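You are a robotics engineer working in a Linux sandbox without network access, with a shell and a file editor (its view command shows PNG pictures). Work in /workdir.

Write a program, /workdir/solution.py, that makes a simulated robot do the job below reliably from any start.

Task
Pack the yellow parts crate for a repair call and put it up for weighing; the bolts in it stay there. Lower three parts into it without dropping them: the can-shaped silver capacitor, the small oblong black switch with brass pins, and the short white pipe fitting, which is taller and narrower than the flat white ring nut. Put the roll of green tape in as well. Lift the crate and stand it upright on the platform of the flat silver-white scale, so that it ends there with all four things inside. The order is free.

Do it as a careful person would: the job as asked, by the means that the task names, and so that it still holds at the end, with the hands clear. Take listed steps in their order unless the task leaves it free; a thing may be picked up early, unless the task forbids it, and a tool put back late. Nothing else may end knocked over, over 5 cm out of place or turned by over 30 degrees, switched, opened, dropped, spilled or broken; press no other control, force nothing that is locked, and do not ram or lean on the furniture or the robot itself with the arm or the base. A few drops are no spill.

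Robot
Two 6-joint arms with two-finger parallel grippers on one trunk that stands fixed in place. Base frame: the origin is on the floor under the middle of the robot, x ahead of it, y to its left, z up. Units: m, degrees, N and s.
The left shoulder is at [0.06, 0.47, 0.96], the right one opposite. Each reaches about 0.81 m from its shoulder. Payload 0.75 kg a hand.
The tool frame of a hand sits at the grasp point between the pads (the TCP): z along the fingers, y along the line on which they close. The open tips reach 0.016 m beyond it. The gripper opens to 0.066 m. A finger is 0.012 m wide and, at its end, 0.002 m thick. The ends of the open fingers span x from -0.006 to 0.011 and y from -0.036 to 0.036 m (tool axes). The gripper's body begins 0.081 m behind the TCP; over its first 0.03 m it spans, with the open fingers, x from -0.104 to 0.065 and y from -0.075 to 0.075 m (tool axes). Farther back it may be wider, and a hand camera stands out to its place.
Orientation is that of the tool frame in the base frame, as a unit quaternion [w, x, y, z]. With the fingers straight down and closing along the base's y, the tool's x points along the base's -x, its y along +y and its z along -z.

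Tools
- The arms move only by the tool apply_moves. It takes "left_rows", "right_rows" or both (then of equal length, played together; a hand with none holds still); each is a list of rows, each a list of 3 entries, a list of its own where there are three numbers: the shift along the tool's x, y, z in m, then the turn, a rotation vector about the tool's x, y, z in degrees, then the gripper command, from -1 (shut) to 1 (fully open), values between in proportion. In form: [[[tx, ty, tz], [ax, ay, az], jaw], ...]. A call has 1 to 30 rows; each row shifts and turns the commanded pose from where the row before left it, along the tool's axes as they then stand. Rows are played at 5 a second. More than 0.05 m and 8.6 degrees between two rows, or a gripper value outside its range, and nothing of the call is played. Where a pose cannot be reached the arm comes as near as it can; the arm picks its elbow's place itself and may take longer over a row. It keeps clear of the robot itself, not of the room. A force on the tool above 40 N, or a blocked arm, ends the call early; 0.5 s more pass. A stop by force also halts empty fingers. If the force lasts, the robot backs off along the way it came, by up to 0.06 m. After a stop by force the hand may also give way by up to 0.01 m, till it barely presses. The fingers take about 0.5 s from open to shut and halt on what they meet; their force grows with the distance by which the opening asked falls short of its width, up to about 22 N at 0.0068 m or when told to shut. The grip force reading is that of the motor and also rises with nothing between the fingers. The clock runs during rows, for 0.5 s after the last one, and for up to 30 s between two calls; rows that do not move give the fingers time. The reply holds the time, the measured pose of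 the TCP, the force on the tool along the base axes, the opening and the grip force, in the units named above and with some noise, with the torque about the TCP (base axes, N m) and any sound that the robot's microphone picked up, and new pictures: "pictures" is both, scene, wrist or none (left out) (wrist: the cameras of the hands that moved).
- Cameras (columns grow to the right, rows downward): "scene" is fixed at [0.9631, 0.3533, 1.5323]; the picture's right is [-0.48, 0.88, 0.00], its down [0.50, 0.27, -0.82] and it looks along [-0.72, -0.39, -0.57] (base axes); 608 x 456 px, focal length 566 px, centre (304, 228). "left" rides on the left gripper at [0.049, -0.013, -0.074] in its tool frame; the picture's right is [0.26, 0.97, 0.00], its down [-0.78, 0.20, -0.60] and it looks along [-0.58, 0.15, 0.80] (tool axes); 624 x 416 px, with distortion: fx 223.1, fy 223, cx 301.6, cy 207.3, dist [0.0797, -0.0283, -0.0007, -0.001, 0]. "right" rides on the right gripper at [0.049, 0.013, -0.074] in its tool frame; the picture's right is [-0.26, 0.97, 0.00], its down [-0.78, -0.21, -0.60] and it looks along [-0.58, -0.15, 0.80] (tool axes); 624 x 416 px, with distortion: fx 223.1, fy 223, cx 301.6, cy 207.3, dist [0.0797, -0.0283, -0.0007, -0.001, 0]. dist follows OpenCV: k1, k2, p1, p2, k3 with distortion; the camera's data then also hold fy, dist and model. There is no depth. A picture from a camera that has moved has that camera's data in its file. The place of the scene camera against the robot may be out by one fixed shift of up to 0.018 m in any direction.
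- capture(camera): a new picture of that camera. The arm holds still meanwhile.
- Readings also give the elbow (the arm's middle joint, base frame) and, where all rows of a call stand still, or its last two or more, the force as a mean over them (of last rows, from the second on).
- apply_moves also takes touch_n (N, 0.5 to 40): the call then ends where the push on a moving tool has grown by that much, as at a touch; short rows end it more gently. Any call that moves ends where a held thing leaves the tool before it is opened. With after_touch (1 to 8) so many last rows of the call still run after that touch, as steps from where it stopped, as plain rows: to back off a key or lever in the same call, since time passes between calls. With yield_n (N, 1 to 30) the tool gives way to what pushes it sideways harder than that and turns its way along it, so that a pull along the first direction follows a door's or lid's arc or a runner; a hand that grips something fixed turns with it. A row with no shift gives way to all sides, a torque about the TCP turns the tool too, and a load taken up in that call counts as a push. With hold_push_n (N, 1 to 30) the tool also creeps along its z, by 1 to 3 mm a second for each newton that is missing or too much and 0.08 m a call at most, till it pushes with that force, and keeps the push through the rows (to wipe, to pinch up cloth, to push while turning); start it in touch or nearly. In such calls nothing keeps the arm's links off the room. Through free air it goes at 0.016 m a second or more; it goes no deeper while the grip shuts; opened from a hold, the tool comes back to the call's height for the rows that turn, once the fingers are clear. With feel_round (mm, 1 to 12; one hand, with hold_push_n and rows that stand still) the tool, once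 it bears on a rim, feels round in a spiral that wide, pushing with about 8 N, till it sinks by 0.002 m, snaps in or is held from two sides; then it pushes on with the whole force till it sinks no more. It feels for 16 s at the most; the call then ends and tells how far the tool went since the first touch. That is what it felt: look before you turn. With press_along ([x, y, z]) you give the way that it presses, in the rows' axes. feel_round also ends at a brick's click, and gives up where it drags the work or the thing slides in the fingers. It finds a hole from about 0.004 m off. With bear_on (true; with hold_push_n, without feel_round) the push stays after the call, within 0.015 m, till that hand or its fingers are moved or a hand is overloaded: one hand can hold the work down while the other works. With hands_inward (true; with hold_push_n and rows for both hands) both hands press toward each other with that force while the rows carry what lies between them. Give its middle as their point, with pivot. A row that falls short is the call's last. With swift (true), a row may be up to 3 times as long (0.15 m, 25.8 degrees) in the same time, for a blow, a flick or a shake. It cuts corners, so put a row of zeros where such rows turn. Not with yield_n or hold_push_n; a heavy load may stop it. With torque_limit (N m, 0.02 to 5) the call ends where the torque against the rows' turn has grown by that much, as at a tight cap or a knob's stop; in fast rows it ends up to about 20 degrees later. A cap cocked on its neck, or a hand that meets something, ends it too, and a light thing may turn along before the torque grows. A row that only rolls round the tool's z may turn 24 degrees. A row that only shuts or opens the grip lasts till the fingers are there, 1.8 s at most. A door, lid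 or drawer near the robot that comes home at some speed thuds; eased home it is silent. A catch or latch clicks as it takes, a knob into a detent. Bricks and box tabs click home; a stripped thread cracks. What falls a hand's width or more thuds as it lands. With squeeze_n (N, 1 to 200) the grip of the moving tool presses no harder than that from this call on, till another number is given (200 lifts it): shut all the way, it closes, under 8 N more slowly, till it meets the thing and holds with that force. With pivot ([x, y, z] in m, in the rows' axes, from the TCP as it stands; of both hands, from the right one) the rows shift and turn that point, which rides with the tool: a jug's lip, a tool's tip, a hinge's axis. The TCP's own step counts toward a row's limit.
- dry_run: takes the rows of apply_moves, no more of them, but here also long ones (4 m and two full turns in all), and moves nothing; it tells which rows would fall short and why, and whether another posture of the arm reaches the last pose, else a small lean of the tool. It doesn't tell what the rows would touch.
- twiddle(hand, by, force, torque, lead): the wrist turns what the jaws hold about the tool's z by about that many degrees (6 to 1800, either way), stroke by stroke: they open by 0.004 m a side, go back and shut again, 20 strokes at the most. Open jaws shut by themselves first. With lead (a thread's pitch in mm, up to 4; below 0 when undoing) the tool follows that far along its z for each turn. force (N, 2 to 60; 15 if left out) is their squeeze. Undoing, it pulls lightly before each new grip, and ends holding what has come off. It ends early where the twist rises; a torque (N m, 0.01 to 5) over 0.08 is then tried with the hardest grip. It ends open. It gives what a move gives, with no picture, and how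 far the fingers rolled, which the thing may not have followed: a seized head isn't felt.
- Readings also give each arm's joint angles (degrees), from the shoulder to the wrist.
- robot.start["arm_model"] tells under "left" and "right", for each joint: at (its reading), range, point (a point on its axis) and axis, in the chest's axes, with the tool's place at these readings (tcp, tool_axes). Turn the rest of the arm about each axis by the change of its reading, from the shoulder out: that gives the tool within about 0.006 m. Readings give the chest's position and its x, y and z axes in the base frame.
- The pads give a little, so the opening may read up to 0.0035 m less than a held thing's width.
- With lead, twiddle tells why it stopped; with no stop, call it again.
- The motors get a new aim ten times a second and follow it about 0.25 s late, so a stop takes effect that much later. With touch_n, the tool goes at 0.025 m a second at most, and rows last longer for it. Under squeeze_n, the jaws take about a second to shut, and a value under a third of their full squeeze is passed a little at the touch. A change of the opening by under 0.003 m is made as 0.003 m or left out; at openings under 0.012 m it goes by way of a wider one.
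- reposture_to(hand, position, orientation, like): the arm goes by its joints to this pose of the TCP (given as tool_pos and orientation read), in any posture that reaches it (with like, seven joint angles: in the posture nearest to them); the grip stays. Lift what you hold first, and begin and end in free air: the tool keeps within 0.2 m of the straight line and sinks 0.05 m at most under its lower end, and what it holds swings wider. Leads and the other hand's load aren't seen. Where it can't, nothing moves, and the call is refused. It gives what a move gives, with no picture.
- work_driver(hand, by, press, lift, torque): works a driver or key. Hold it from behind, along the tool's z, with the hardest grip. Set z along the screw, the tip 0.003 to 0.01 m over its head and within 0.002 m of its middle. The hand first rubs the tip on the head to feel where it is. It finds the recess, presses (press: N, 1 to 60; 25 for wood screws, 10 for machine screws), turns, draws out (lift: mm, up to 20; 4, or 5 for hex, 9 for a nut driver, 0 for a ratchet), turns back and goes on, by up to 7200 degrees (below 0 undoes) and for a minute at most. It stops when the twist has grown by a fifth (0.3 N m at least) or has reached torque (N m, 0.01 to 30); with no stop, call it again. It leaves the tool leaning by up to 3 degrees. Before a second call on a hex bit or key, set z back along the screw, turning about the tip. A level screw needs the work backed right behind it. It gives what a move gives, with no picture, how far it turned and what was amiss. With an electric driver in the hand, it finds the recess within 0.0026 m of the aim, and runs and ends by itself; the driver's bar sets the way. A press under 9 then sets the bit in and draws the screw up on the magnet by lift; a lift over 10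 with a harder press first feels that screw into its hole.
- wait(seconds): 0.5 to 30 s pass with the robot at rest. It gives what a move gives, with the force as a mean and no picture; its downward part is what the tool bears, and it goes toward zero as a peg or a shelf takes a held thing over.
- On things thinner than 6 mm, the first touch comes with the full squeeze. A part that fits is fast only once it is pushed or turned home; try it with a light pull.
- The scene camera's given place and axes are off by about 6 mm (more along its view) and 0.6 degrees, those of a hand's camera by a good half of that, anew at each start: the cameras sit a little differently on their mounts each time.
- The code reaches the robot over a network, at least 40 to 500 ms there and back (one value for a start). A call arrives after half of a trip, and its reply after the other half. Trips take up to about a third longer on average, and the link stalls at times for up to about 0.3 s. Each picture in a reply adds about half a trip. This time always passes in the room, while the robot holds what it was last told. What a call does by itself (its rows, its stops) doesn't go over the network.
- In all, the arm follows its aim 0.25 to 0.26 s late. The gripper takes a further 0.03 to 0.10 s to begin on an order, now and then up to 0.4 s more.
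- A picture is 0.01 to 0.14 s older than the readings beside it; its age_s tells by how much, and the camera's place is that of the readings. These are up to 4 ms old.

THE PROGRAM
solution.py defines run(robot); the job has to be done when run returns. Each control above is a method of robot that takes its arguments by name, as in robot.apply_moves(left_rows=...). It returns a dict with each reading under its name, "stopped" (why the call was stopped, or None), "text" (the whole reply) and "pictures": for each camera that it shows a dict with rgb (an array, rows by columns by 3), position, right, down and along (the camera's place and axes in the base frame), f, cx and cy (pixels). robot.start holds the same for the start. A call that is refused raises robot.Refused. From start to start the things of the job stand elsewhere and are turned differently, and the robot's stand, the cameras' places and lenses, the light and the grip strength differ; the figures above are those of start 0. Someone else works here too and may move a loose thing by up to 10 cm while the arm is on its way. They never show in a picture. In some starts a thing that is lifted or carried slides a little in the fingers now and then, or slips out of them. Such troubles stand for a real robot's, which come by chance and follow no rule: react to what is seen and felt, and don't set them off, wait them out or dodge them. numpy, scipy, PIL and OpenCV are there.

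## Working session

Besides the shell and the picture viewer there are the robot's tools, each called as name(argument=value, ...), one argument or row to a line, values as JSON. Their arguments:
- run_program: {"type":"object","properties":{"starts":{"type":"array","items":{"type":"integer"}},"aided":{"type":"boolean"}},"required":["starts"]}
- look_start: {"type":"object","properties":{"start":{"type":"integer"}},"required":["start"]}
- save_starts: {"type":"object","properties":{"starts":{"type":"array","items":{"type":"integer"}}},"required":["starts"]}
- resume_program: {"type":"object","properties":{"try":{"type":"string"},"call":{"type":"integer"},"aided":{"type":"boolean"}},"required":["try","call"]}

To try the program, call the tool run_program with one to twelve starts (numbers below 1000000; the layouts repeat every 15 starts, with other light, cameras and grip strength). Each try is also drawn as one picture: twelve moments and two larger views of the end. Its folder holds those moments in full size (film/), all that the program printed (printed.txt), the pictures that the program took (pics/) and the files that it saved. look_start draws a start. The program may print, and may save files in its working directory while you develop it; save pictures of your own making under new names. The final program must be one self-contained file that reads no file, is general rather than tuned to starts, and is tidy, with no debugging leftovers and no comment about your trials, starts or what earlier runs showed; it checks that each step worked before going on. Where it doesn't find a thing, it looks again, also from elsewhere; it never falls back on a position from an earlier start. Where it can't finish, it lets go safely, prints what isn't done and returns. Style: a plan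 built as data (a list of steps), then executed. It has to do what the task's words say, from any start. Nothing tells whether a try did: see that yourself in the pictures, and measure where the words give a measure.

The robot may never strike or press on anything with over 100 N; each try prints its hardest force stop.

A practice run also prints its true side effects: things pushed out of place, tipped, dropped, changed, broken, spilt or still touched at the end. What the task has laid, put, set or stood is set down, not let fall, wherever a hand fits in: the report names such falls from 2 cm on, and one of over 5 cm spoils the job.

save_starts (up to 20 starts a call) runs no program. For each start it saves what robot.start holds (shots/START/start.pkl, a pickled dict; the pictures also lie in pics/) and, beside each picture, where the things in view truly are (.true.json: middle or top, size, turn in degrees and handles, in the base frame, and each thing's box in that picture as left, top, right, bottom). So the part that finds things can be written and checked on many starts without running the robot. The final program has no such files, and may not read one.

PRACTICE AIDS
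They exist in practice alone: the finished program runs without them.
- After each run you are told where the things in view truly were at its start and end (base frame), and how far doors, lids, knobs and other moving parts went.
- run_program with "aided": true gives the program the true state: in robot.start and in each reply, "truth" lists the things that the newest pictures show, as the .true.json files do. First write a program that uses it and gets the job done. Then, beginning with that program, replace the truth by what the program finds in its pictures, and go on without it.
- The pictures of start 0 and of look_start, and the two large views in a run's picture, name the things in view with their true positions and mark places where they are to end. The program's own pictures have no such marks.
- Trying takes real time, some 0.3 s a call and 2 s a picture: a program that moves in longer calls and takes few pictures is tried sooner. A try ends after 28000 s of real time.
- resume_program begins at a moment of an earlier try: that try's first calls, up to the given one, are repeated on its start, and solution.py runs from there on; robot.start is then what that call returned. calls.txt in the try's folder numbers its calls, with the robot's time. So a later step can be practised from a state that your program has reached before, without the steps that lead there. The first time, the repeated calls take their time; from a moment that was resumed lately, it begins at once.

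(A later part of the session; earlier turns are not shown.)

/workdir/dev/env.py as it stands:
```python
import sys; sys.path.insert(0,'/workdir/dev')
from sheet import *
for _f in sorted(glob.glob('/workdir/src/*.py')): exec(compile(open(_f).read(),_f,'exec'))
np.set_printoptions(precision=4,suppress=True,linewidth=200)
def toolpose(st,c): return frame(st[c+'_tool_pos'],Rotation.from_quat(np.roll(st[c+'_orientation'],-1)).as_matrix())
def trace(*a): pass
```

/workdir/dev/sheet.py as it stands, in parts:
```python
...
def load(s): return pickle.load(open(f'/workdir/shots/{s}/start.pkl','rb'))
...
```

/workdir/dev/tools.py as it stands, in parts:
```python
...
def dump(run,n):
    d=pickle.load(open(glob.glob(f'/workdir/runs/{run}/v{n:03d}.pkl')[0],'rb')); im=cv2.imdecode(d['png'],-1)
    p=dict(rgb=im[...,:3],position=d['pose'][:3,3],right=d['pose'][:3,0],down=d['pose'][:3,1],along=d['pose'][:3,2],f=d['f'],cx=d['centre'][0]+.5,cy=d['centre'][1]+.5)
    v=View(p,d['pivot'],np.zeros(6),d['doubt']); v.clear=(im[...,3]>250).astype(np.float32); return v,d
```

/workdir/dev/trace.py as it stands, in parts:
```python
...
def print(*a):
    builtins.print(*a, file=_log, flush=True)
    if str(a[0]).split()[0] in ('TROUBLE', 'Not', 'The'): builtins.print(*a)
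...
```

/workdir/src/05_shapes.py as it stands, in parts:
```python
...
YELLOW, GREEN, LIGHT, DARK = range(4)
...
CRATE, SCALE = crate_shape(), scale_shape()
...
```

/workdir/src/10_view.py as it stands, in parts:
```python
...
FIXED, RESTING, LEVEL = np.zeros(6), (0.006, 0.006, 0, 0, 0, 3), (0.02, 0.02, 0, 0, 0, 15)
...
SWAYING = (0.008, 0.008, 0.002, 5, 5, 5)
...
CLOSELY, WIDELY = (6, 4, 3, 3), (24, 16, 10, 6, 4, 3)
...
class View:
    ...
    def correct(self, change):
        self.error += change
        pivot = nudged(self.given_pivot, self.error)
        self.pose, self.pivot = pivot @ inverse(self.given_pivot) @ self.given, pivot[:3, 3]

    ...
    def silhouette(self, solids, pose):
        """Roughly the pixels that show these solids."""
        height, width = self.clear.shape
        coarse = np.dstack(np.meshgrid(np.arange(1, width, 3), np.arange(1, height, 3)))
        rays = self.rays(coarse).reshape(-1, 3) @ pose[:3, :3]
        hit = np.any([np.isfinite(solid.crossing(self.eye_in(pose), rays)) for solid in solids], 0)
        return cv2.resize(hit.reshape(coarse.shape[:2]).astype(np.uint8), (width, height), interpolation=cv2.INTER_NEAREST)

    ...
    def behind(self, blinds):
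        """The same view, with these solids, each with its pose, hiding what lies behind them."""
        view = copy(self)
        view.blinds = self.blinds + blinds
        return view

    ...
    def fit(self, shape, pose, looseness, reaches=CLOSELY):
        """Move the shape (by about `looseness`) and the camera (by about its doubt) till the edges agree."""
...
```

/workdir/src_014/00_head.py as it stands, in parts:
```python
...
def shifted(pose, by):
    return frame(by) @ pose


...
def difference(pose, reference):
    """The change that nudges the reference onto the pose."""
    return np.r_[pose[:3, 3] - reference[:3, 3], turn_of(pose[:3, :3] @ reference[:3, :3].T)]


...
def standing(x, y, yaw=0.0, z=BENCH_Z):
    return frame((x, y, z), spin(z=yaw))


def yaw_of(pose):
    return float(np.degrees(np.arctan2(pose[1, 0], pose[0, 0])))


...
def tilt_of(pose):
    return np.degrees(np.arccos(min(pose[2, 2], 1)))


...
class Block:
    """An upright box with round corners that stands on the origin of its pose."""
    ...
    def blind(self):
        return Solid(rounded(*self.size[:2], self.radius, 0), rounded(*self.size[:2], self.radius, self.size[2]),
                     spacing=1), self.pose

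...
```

View /workdir/dev/a.png

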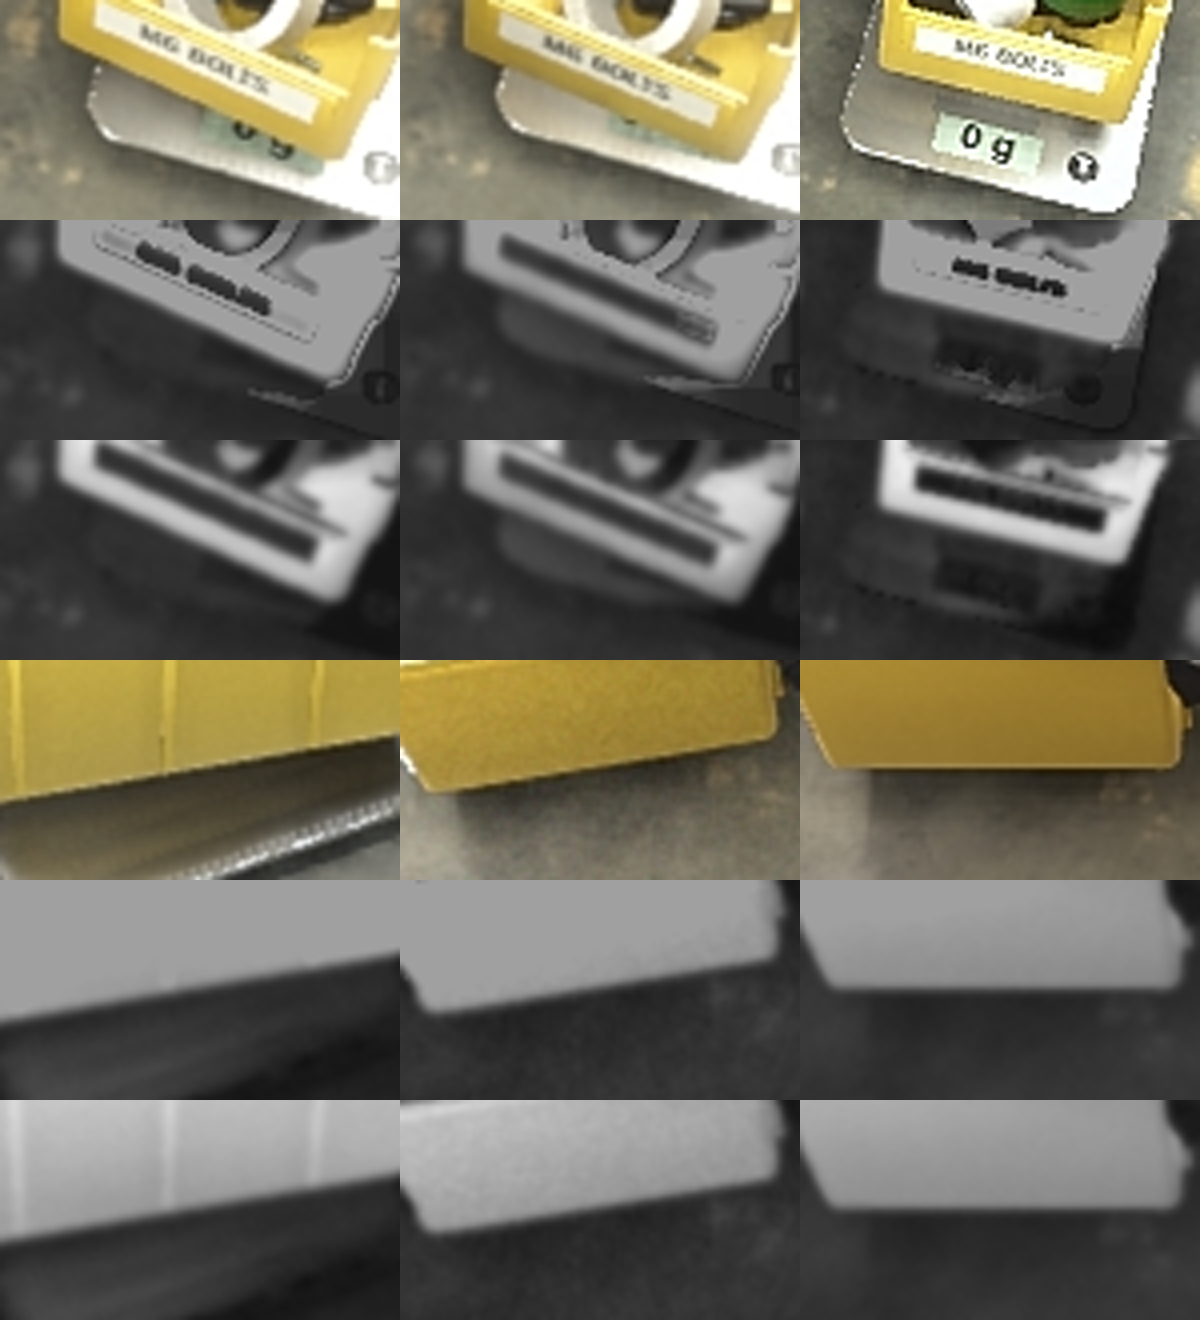

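```bash
cd /workdir/dev && export OPENBLAS_NUM_THREADS=1 && cat > t39.py <<'EOF'
from tools import *
K=np.array([1e3,1e3,1e3,1,1,1])
def variant(rgb,cap,white,boost=3):
    red, green, blue = np.moveaxis(np.maximum(cv2.GaussianBlur(rgb,(0,0),.6), 0), -1, 0)
    glare=np.clip((np.minimum(red,green)-225)/25,0,1)*(1-white); y0=(np.minimum(red, 1.15 * green) - blue) / 50
    y=np.minimum(y0*(1+boost*glare),cap).astype(np.float32)
    return (y+glare*(cv2.morphologyEx(y,cv2.MORPH_CLOSE,np.ones((15,15),np.uint8))-y)).astype(np.float32)
VAR={'mask2':(2,1,0),'white2':(2,0,1),'white3':(3,0,1),'white9':(9,0,1),'plain':(9,0,2),'glare2':(2,0,0)}
print(list(VAR)); R=[]; Hs=[]
for r in sorted(glob.glob('/workdir/runs/01[3456]_*'))[int(sys.argv[1])::2]:
    r=r.split('/')[-1]; ls=[l.split() for l in open(f'/workdir/runs/{r}/log.txt')]
    of=lambda t:[int(w[0]) for w in ls if len(w)>2 and w[0].isdigit() and w[1]==t]
    ns=of('watch'); S=dump(r,of('scale')[-1])[1]['found']
    n=68 if r=='015_start65' else ns[-1]
    hov=[k for k in ns if (e:=dump(r,k)[1]['expected'])[0,3]>.46 and e[2,3]>.895][-1:] if r[:3]=='016' else [60] if r=='015_start65' else []
    out=r[4:]; row=[]; hrow=[]; o2='   hover'
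    for cap,mask,wh in VAR.values():
        t,dt=dump(r,of('tie')[-1]); W=cv2.dilate(t.silhouette([SCALE.hull],S),np.ones((5,5),np.uint8))*(wh==1)+(wh==2)
        t.tones[...,YELLOW]=variant(t.rgb,cap,W); m=t.fit(CRATE,dt['expected'],FIXED,WIDELY); t.correct(m.correction)
        def view(n):
            v,d=dump(r,n); v.pose,v.pivot=t.pose,t.pivot; v.tones[...,YELLOW]=variant(v.rgb,cap,W)
            if mask: v=v.behind([Block(shifted(d['expected'],(0,0,-.01)),(.08,.123,.025)).blind()])
            return v,d
        v,d=view(n); e=d['found']; f=v.fit(CRATE,standing(*e[:2,3],yaw_of(e),.878),RESTING,WIDELY[1:]); f=m=v.fit(CRATE,f.pose,RESTING)
        for _ in range(3): m=v.fit(CRATE,m.pose,SWAYING,WIDELY[1:])
        x=difference(m.pose,f.pose)*K
        out+=f' | {f.support:.2f} z{x[2]:3.0f} t{x[3]:3.0f}{x[4]:3.0f}'; row.append([f.support,abs(x[2]),tilt_of(m.pose)])
        for k in hov:
            v,d=view(k); h=v.fit(CRATE,d['expected'],SWAYING,WIDELY[1:]); x=difference(h.pose,f.pose)*K; o2+=' | '+''.join(f'{a:3.0f}' for a in x[:5]); hrow.append(x)
    if hov: print(out); print(o2); Hs.append(hrow)
    R.append(row)
pickle.dump((R,Hs),open(f'r{sys.argv[1]}.pkl','wb'))
EOF
python3 t39.py 0 > o1.txt 2>&1 & python3 t39.py 1 > o2.txt 2>&1; wait; cat o1.txt o2.txt; python3 -c "
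import pickle,numpy as np
np.set_printoptions(precision=2,suppress=True,linewidth=200)
a,b=(pickle.load(open(f'r{k}.pkl','rb')) for k in (0,1)); R=np.array(a[0]+b[0]); H=np.array(a[1]+b[1]); print(np.c_[R.mean(0),R[:,:,0].min(0),R[:,:,1:].max(0)]); print(np.c_[H.mean(0),H.std(0)])"
```

```text
['mask2', 'white2', 'white3', 'white9', 'plain', 'glare2']
start65 | 0.98 z  1 t  0  0 | 0.95 z -6 t  0  0 | 0.97 z -4 t  0  0 | 0.98 z -0 t  2 -0 | 0.84 z -5 t  0 -0 | 0.88 z -0 t -3  1
   hover |   2 -7 28  1  1 |   3-10 26 -3  0 |   4 -8 26 -3  0 |   4 -7 28  1 -0 |   4 -8 26 -3 -0 |   5-10 28 -4 -1
start64 | 0.95 z -2 t -1 -0 | 0.97 z -3 t -1 -0 | 0.97 z -3 t -1 -0 | 0.96 z -3 t -1 -1 | 0.97 z -3 t -1 -0 | 0.97 z -3 t -1 -0
   hover |  -3  3 25 -2  0 |  -2  1 24  0  1 |  -3  1 24  0  1 |  -3  1 24  0  1 |  -3  1 24  0  1 |  -2  1 24  0  1
start69 | 0.96 z  1 t  1  1 | 0.98 z -0 t  1  1 | 0.98 z  1 t  0  1 | 0.95 z  1 t  0  1 | 0.98 z -0 t  1  2 | 0.98 z -0 t  1  1
   hover |   1 -1 20 -0  1 |   1 -1 20 -1  1 |   1 -1 20 -1  1 |   1 -1 20 -1  1 |   1 -1 20 -1  1 |   1 -1 20 -1  1
start71 | 0.95 z -2 t  0  2 | 0.94 z -2 t  0  2 | 0.96 z -2 t  0  2 | 0.87 z -1 t -0  2 | 0.82 z -3 t  1  3 | 0.94 z -2 t  0  2
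   hover |  -2  0 24  1 -0 |  -0 -1 24  1 -0 |   0 -0 24  1 -1 |  -1  2 25  5  1 |   0 -0 24  1 -1 |  -0 -1 24  1 -0
start74 | 0.94 z -1 t  1  2 | 0.95 z -1 t  1  3 | 0.95 z -2 t  1  3 | 0.93 z -2 t  1  3 | 0.92 z -2 t  1  3 | 0.95 z -1 t  1  3
   hover |  -3  1 25  0  1 |  -2  1 25  0  1 |  -2  1 25  0  1 |  -3  0 24  0  1 |  -2  1 25  0  0 |  -2  1 24  0  1
start80 | 1.00 z  0 t  3  0 | 0.92 z -2 t -2  1 | 0.93 z -3 t -1  1 | 0.94 z -2 t -0  1 | 0.92 z -4 t  0  0 | 0.94 z  1 t -2  0
   hover |  -4 -8 23  2  2 |  -4-10 22 -3  1 |  -3-10 22 -4  1 |  -3 -9 22 -3  1 |  -3-10 22 -3  1 |  -4-11 23 -3  1
['mask2', 'white2', 'white3', 'white9', 'plain', 'glare2']
start66 | 0.93 z  4 t  1  2 | 0.95 z -0 t -1  0 | 0.96 z  0 t -1  1 | 0.91 z -1 t -1  1 | 0.89 z -2 t -2  2 | 0.95 z -0 t -1  0
   hover |   5 -3 25  2  2 |   6 -3 25  0 -1 |   6 -3 24  1 -1 |   6 -3 25  1 -0 |   6 -3 25  0 -1 |   6 -3 25  0 -1
start70 | 0.98 z  1 t  1  1 | 0.87 z -1 t  0  3 | 0.85 z -1 t  0  2 | 0.84 z  2 t -1  6 | 0.77 z -3 t  1  4 | 0.88 z -1 t  0  3
   hover |  -1  2 24  1 -0 |  -2  1 23 -0  1 |  -1  1 23 -0  0 |  -3  1 25 -2  5 |  -2  0 23 -1  2 |  -2  1 23 -0  1
start73 | 0.97 z -1 t  0  0 | 0.99 z -1 t  0  1 | 0.98 z  2 t  0  0 | 0.96 z  3 t  1  0 | 0.95 z -2 t  0  1 | 0.98 z -0 t  0  1
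   hover |  -0  0 25 -0  0 |  -0  0 25 -0  0 |   0 -0 26 -0 -0 |   0  0 27 -0  0 |  -0 -0 25 -0  0 |  -0 -0 25 -0  0
start76 | 0.99 z -3 t  1 -0 | 0.81 z -5 t -4  1 | 0.98 z -5 t  1 -0 | 0.91 z -1 t  2 -1 | 0.90 z -4 t -5  0 | 0.94 z -3 t -4  1
   hover |  -1  1 27 -0  1 |  -1 -3 26 -4  1 |   0  0 26 -1  1 |  -0  2 28  3  1 |  -0 -3 26 -5  2 |  -2 -2 27 -3  2
start95 | 0.96 z  0 t  1 -0 | 0.93 z  0 t  1  2 | 0.94 z  1 t  0  1 | 0.95 z  2 t  0  1 | 0.66 z -7 t  0  3 | 0.98 z  1 t  0  2
   hover |   1  1 26  1 -2 |   1  1 26  1 -1 |   1  1 26  1 -1 |   1  1 26  1 -1 |   2  0 25  1 -2 |   1  1 27  1 -1
[[0.95 1.96 0.98 0.65 5.25 2.9 ]
 [0.93 1.83 1.29 0.74 5.91 3.99]
 [0.94 1.82 1.1  0.73 5.1  2.97]
 [0.92 1.56 1.52 0.73 4.64 6.53]
 [0.9  2.55 1.96 0.66 6.96 8.74]
 [0.93 1.62 1.49 0.71 4.63 3.96]]
[[-0.59 -1.   24.57  0.51  0.5  -0.18  2.51  3.45  1.99  1.13  0.99  0.6 ]
 [ 0.12 -2.22 23.97 -0.77  0.36 -0.05  2.67  3.97  1.84  1.72  0.8   0.87]
 [ 0.3  -1.71 24.21 -0.53  0.22 -0.07  2.53  3.72  1.93  1.47  0.77  0.81]
 [ 0.06 -1.07 25.07  0.47  0.79 -0.13  2.91  3.65  2.18  1.95  1.47  0.98]
 [ 0.26 -2.19 24.07 -0.93  0.25  0.01  2.7   3.52  1.66  1.73  1.19  0.79]
 [ 0.25 -2.31 24.4  -0.83  0.24 -0.02  3.01  4.23  2.13  1.77  1.    0.91]]
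```

```bash
cd /workdir; ls; wc -l src/*.py; cat dev/build.sh; cat src/00_head.py src/05_shapes.py
```

```text
dev
pics
runs
shots
solution.py
src
src_009
src_012
src_014
start0
  182 src/00_head.py
  207 src/05_shapes.py
  248 src/10_view.py
  202 src/20_arm.py
  200 src/30_plan.py
  496 src/40_job.py
   56 src/90_run.py
 1591 total
cd /workdir; cat src/*.py dev/trace.py > solution.py; python3 -c "import ast;ast.parse(open('solution.py').read())"
"""Pack the yellow parts crate and stand it on the scale.

Things are found by matching their known shapes in the pictures.  Every grasp and every set-down is
aimed with the hand's own camera, because the joint readings are some degrees off.  Lengths are in
metres, angles in degrees, and a pose is a 4 x 4 matrix.
"""
from contextlib import suppress
from copy import copy
from dataclasses import dataclass, field, replace

import cv2
import numpy as np
from scipy.spatial import ConvexHull
from scipy.spatial.transform import Rotation

BENCH_Z = 0.86


# ---------------------------------------------------------------------------------------------
# Geometry
# ---------------------------------------------------------------------------------------------

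def frame(position=(0, 0, 0), rotation=np.eye(3)):
    """A pose, or a stack of them."""
    pose = np.zeros(np.broadcast_shapes(np.shape(position)[:-1], np.shape(rotation)[:-2]) + (4, 4))
    pose[..., :3, :3], pose[..., :3, 3], pose[..., 3, 3] = rotation, position, 1
    return pose


def spin(x=0.0, y=0.0, z=0.0):
    """The rotation matrix of a rotation vector in degrees, or a stack of them."""
    return Rotation.from_rotvec(np.stack(np.broadcast_arrays(x, y, z), -1), degrees=True).as_matrix()


def turn_of(rotation):
    return Rotation.from_matrix(rotation[:3, :3]).as_rotvec(degrees=True)


def inverse(pose):
    return frame(-pose[:3, :3].T @ pose[:3, 3], pose[:3, :3].T)


def carry(pose, points):
    """Points given in the frame of a pose, or of each in a stack, in outer axes."""
    if pose.ndim == 3:
        return points @ pose[:, :3, :3].transpose(0, 2, 1) + pose[:, None, :3, 3]
    return np.asarray(points) @ pose[:3, :3].T + pose[:3, 3]


def shifted(pose, by):
    return frame(by) @ pose


def nudged(pose, change):
    """The pose moved by change[:3] and turned about its own origin by change[3:], in outer axes."""
    return frame(pose[..., :3, 3] + change[..., :3], spin(*change[..., 3:].T) @ pose[..., :3, :3])


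def difference(pose, reference):
    """The change that nudges the reference onto the pose."""
    return np.r_[pose[:3, 3] - reference[:3, 3], turn_of(pose[:3, :3] @ reference[:3, :3].T)]


def between(start, end, share):
    return nudged(start, share * difference(end, start))


def standing(x, y, yaw=0.0, z=BENCH_Z):
    return frame((x, y, z), spin(z=yaw))


def yaw_of(pose):
    return float(np.degrees(np.arctan2(pose[1, 0], pose[0, 0])))


def around(pose, radius):
    return pose[0, 3] - radius, pose[0, 3] + radius, pose[1, 3] - radius, pose[1, 3] + radius


def apart(one, other):
    return np.linalg.norm(one[:3, 3] - other[:3, 3])


def tilt_of(pose):
    return np.degrees(np.arccos(min(pose[2, 2], 1)))


def wrapped(angle, period=360.0):
    return (angle + period / 2) % period - period / 2


def unit(vectors):
    return vectors / (np.linalg.norm(vectors, axis=-1, keepdims=True) + 1e-12)


def box(xs, ys, zs):
    return np.array([(x, y, z) for x in xs for y in ys for z in zs])


def circle(radius, z, count=32, centre=(0, 0)):
    angle = np.linspace(0, 2 * np.pi, count, endpoint=False)
    return np.c_[centre[0] + radius * np.cos(angle), centre[1] + radius * np.sin(angle), np.full(count, z)]


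def rounded(half_x, half_y, radius, z, per_corner=4):
    """The outline of a level rectangle with round corners."""
    points = []
    for k, (sx, sy) in enumerate(((1, 1), (-1, 1), (-1, -1), (1, -1))):
        for angle in np.radians(90 * k + np.linspace(0, 90, per_corner)):
            points.append((sx * (half_x - radius) + radius * np.cos(angle),
                           sy * (half_y - radius) + radius * np.sin(angle), z))
    return np.array(points)


class Solid:
    """The convex hull of some points, with samples along its edges."""

    def __init__(self, *points, spacing=0.003):
        hull = ConvexHull(np.vstack(points))
        self.corners = hull.points[hull.vertices]
        self.planes = np.unique(hull.equations.round(6), axis=0)
        samples = []
        for face, (corners, neighbours) in enumerate(zip(hull.simplices, hull.neighbors)):
            for k, other in enumerate(neighbours):
                one, two = hull.equations[face, :3], hull.equations[other, :3]
                if other > face and one @ two < 0.9999:
                    a, b = hull.points[np.delete(corners, k)]
                    count = int(np.ceil(np.linalg.norm(b - a) / spacing))
                    samples += [(a + (b - a) * (i + 0.5) / count, unit(b - a), one, two) for i in range(count)]
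        self.points, self.tangents, self.faces_a, self.faces_b = np.array(samples).transpose(1, 0, 2)

    def outline(self, eye):
        """The edge samples on the outline seen from the eye, and the outward direction at each."""
        sight = self.points - eye
        seen = np.sum(self.faces_a * sight, 1) * np.sum(self.faces_b * sight, 1) < 0
        outward = unit(np.cross(self.tangents[seen], sight[seen]))
        outward *= np.sign(np.sum(outward * (self.faces_a + self.faces_b)[seen], 1))[:, None]
        return self.points[seen], outward

    def crossing(self, eye, rays):
        """Where each ray from the eye enters the solid, in ray lengths; infinite if it misses."""
        slope = rays @ self.planes[:, :3].T
        slope[np.abs(slope) < 1e-12] = 1e-12
        at = -(self.planes[:, :3] @ eye + self.planes[:, 3]) / slope
        enter = np.where(slope < 0, at, 0).max(1)
        leave = np.where(slope > 0, at, np.inf).min(1)
        return np.where(enter < leave, enter, np.inf)


def outline_of(solids, eye):
    """The outline of several solids together: points and outward directions."""
    points, outward = map(np.vstack, zip(*(solid.outline(eye) for solid in solids)))
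    free = np.ones(len(points), bool)
    for solid in solids:
        free &= np.isinf(solid.crossing(eye, points + 0.0005 * outward - eye))
    return points[free], outward[free]


@dataclass
class Block:
    """An upright box with round corners that stands on the origin of its pose."""
    pose: np.ndarray
    size: tuple   # half its x, half its y, its height
    radius: float = 0.0

    def blind(self):
        return Solid(rounded(*self.size[:2], self.radius, 0), rounded(*self.size[:2], self.radius, self.size[2]),
                     spacing=1), self.pose

    def gaps(self, points):
        """How far the points lie beside the block, and how far over or under it; below 0 within."""
        local = cv2.transform(points.reshape(-1, 1, 3).astype(np.float32, copy=False), inverse(self.pose)[:3])
        x, y, z = (part.reshape(points.shape[:-1]) for part in cv2.split(local))
        x, y = np.abs(x) - (self.size[0] - self.radius), np.abs(y) - (self.size[1] - self.radius)
        return corner_distance(x, y) - self.radius, np.abs(z - self.size[2] / 2) - self.size[2] / 2

    def distance(self, points):
        return corner_distance(*self.gaps(points))


def corner_distance(a, b):
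    return np.sqrt(np.maximum(a, 0) ** 2 + np.maximum(b, 0) ** 2) + np.minimum(np.maximum(a, b), 0)


# ---------------------------------------------------------------------------------------------
# What the things look like
# ---------------------------------------------------------------------------------------------

YELLOW, GREEN, LIGHT, DARK = range(4)
PLATFORM = frame((0, 0.018, 0.018))   # its middle, in the scale's frame
BUTTON, BUTTON_RADIUS = np.array([0.055, -0.086, 0.02]), 0.009


def tones_of(rgb):
    """How yellow, green, light and dark each pixel is; a difference of 1 is a clear contrast."""
    red, green, blue = np.moveaxis(np.maximum(rgb, 0), -1, 0)
    glare = np.clip((np.minimum(red, green) - 225) / 25, 0, 1)   # it bleaches what is yellow
    yellow = np.minimum((np.minimum(red, 1.15 * green) - blue) / 50 * (1 + 3 * glare), 2)
    yellow += glare * (cv2.morphologyEx(yellow, cv2.MORPH_CLOSE, np.ones((15, 15), np.uint8)) - yellow)
    return np.dstack([yellow,
                      (green - np.maximum(red, blue)) / 30,
                      np.log(np.minimum(np.minimum(red, green), blue) + 40) / 0.3,
                      np.log(np.maximum(np.maximum(red, green), blue) + 10) / -0.3]).astype(np.float32)


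@dataclass
class Outline:
    """The outline of solids.  The tone falls toward the outside (sign 1) or may go either way (0)."""
    solids: list
    tone: int
    sign: int = 1
    hidden_by: tuple = ()

    def seen_from(self, eye):
        points, outward = outline_of(self.solids, eye)
        for solid in self.hidden_by:
            seen = solid.crossing(eye, points - eye) > 1
            points, outward = points[seen], outward[seen]
        return points, outward


@dataclass
class Rim:
    """A circular edge on a top face.  The tone falls (sign 1) or rises (-1) outward, or either (0)."""
    radius: float
    z: float
    tone: int
    sign: int = 1
    centre: tuple = (0, 0)

    def seen_from(self, eye):
        points = circle(self.radius, self.z, int(2100 * self.radius), self.centre)
        radial = points - [*self.centre, self.z]
        outward = unit(np.cross(np.cross([0, 0, 1], radial), points - eye))
        return points, outward * np.sign(np.sum(outward * radial, 1))[:, None]


@dataclass
class Mark:
    """Most of the high points show more of the tone, by the step, than the lowest share of the low ones."""
    tone: int
    high: np.ndarray
    low: np.ndarray
    step: float
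    share: float = 0.5


@dataclass
class Grip:
    """Where the pads go in the thing's frame, the width they meet there and the opening to come with."""
    point: tuple
    width: float
    opening: float

    @property
    def release(self):
        return min(self.width + 0.016, self.opening)


@dataclass(eq=False)
class Shape:
    """A thing in one way of lying.  Its frame has the origin on the support under its middle, z up."""
    size: tuple            # half its x, half its y, its height
    radius: float          # of its corners, seen from above
    edges: list
    marks: list = field(default_factory=list)
    grips: list = field(default_factory=list)
    yaw_range: float = 360
    tippy: bool = False

    def __post_init__(self):
        self.hull = Solid(*(rounded(*self.size[:2], self.radius, z, 5) for z in (0, self.size[2])), spacing=0.012)
        self.round = self.radius == self.size[0] == self.size[1]

    def block(self, pose):
        return Block(pose, self.size, self.radius)

    def turned_like(self, pose, other):
        """The same as the pose for this shape, but with a yaw as near as may be to the other's."""
        turn = yaw_of(inverse(pose) @ other)
        return pose @ frame(rotation=spin(z=turn if self.round else 180 * round(turn / 180)))

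    def shift_between(self, one, other):
        """How far any part of the shape lies off between two poses."""
        return np.linalg.norm(carry(self.turned_like(one, other), self.hull.corners)
                              - carry(other, self.hull.corners), axis=1).max()

    def seen_from(self, eye):
        """Samples of the edges: points, outward directions, tones and signs."""
        parts = [(*edge.seen_from(eye), edge) for edge in self.edges]
        return (np.vstack([points for points, _, _ in parts]), np.vstack([outward for _, outward, _ in parts]),
                np.concatenate([[edge.tone] * len(points) for points, _, edge in parts]).astype(int),
                np.concatenate([[edge.sign] * len(points) for points, _, edge in parts]))


def patch(half_x, half_y, z, centre=(0, 0), count=5):
    xs, ys = np.meshgrid(np.linspace(-half_x, half_x, count), np.linspace(-half_y, half_y, count))
    return np.c_[centre[0] + xs.ravel(), centre[1] + ys.ravel(), np.full(xs.size, z)]


def disc(radius, y, z):
    """A circle round an axis that runs along y at height z."""
    return circle(radius, y, 24)[:, [0, 2, 1]] + [0, 0, z]


def crate_shape():
    """Its y runs from the low end wall to the high one."""
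    top, foot = rounded(0.0748, 0.1172, 0.006, 0.1243), rounded(0.0723, 0.1148, 0.006, 0.001)
    solids = [Solid(foot, foot + (top - foot) * 0.535), Solid(top[top[:, 1] > 0], foot[foot[:, 1] > 0])]
    for side in (1, -1):
        solids.append(Solid(top[top[:, 0] * side > 0], foot[foot[:, 0] * side > 0],
                            [(side * 0.064, -0.1172, 0.1243), (side * 0.061, -0.1148, 0.001)]))
    return Shape((0.075, 0.1175, 0.125), 0.006, [Outline(solids, YELLOW)])


def scale_shape():
    """Its display and its tare button are at the -y end."""
    plate = Solid(rounded(0.0845, 0.1095, 0.018, 0.018, 6), rounded(0.0845, 0.1095, 0.018, 0.0165, 6))
    button = Rim(BUTTON_RADIUS, BUTTON[2], DARK, 1, BUTTON[:2])
    return Shape((0.085, 0.11, 0.018), 0.018, [Outline([plate], LIGHT, 0), button],
                 [Mark(DARK, circle(0.006, 0.02, 12, BUTTON), circle(0.016, 0.018, 12, BUTTON), 0.15)])


def tape_shapes():
    roll, top = Solid(circle(0.031, 0), circle(0.031, 0.019)), circle(0.0255, 0.019, 16)
    flat = Shape((0.031, 0.031, 0.019), 0.031,
                 [Outline([roll], GREEN), Rim(0.031, 0.019, GREEN), Rim(0.0202, 0.019, GREEN, -1)],
                 [Mark(GREEN, top, circle(0.04, 0.019, 16), 0.7), Mark(GREEN, top, circle(0.014, 0.019, 8), 0.7)],
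                 [Grip((0, side * 0.0235, 0.013), 0.013, 0.036) for side in (1, -1)], yaw_range=0)
    wheel = Solid(disc(0.031, -0.0095, 0.031), disc(0.031, 0.0095, 0.031))
    on_edge = Shape((0.031, 0.0095, 0.062), 0.002, [Outline([wheel], GREEN)],
                    [Mark(GREEN, patch(0.012, 0.005, 0.06), patch(0.05, 0.05, 0.03, count=2), 0.7)],
                    [Grip((0, 0, 0.048), 0.019, 0.05)], yaw_range=180)
    return [flat, on_edge]


def fitting_shapes():
    shapes = []
    for outer, bore in ((0.034, 0.0234), (0.030, 0.0243)):
        top = circle((outer + bore) / 2, 0.042, 16)
        shapes.append(Shape((0.034, 0.034, 0.042), 0.034, [Rim(outer, 0.042, LIGHT), Rim(bore, 0.042, LIGHT, -1)],
                            [Mark(LIGHT, top, circle(0.043, 0.042, 16), 1.0)],
                            [Grip((0, side * (outer + bore) / 2, 0.032), outer - bore, 0.04) for side in (1, -1)],
                            yaw_range=0))
    tube = [Solid(disc(0.030, -0.021, 0.030), disc(0.030, 0.021, 0.034)),
            Solid(disc(0.034, 0.016, 0.034), disc(0.034, 0.021, 0.034))]
    return shapes + [Shape((0.034, 0.022, 0.068), 0.002, [Outline(tube, LIGHT)],
                           [Mark(LIGHT, patch(0.012, 0.014, 0.06), patch(0.055, 0.045, 0.03, count=2), 0.8)],
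                           [Grip((0, 0, 0.051), 0.042, 0.066)])]


def capacitor_shapes():
    can, seam = Solid(circle(0.0187, 0), circle(0.0187, 0.087)), Solid(circle(0.0198, 0.084), circle(0.0198, 0.0875))
    cups = [Solid(circle(0.0044, 0.087, 12, (x, 0)), circle(0.0044, 0.088, 12, (x, 0))) for x in (0.0078, -0.0078)]
    lid = box((-0.005, 0, 0.005), (-0.011, 0.011), [0.087])
    upright = Shape((0.0195, 0.0195, 0.099), 0.0195,
                    [Outline([can], LIGHT, 0, hidden_by=(seam,)), Outline(cups, DARK),
                     Rim(0.0195, 0.087, LIGHT), Rim(0.0156, 0.087, LIGHT)],
                    [Mark(DARK, patch(0.0015, 0.0015, 0.088, (x, 0), 3), lid, 1.0) for x in (0.0078, -0.0078)],
                    [Grip((0, 0, 0.072), 0.038, 0.066)], yaw_range=180, tippy=True)
    log = Solid(*(disc(0.019, x, 0.019)[:, [1, 0, 2]] for x in (-0.0435, 0.0435)))
    lying = Shape((0.055, 0.0195, 0.039), 0.002, [Outline([log], LIGHT, 0)],
                  [Mark(LIGHT, patch(0.035, 0.005, 0.037), patch(0.035, 0.03, 0.019, count=2), 0.4)],
                  [Grip((0, 0, 0.016), 0.038, 0.066)], yaw_range=180)
    return [upright, lying]


def switch_shapes():
    body = Solid(*(rounded(0.032 - inset, 0.013 - inset, max(0.0055 - inset, 0.0008), z) for inset, z in (
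        (0.0055, 0), (0.0016, 0.0016), (0, 0.0055), (0, 0.0205), (0.0016, 0.0244), (0.0055, 0.026))))
    pins = [Solid(box((0.0325, 0.043), (y - 0.003, y + 0.003), (0.0125, 0.0135))) for y in (0.006, -0.006)]
    shapes = []
    for side in (-1, 1):
        port = Solid(*(disc(radius, side * y, 0.013) + [0.009, 0, 0]
                       for radius, y in ((0.013, 0.012), (0.013, 0.016), (0.003, 0.0197))))
        shapes.append(Shape((0.043, 0.018, 0.026), 0.008,
                            [Outline([body, port], DARK), Outline(pins, YELLOW, hidden_by=(body,))],
                            grips=[Grip((-0.013, 0, 0.013), 0.026, 0.056)]))
    return shapes


CRATE, SCALE = crate_shape(), scale_shape()
SHAPES = {"tape": tape_shapes(), "fitting": fitting_shapes(),
          "capacitor": capacitor_shapes(), "switch": switch_shapes()}   # the usual way of lying comes first
CRATE_WALLS = [((0, 0.1145, 0), (0.075, 0.003, 0.125)), ((0, 0.111, 0.11), (0.075, 0.0065, 0.015)),
               ((0, -0.115, 0), (0.075, 0.0025, 0.068)),
               *(((side * 0.0725, 0, 0), (0.0025, 0.1175, 0.125)) for side in (1, -1)),
               *(((side * 0.069, -0.115, 0), (0.006, 0.0025, 0.125)) for side in (1, -1))]
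FLOOR_Z, BOLTS_Z = 0.004, 0.013   # the top of the crate's floor and of the bolts on it
```

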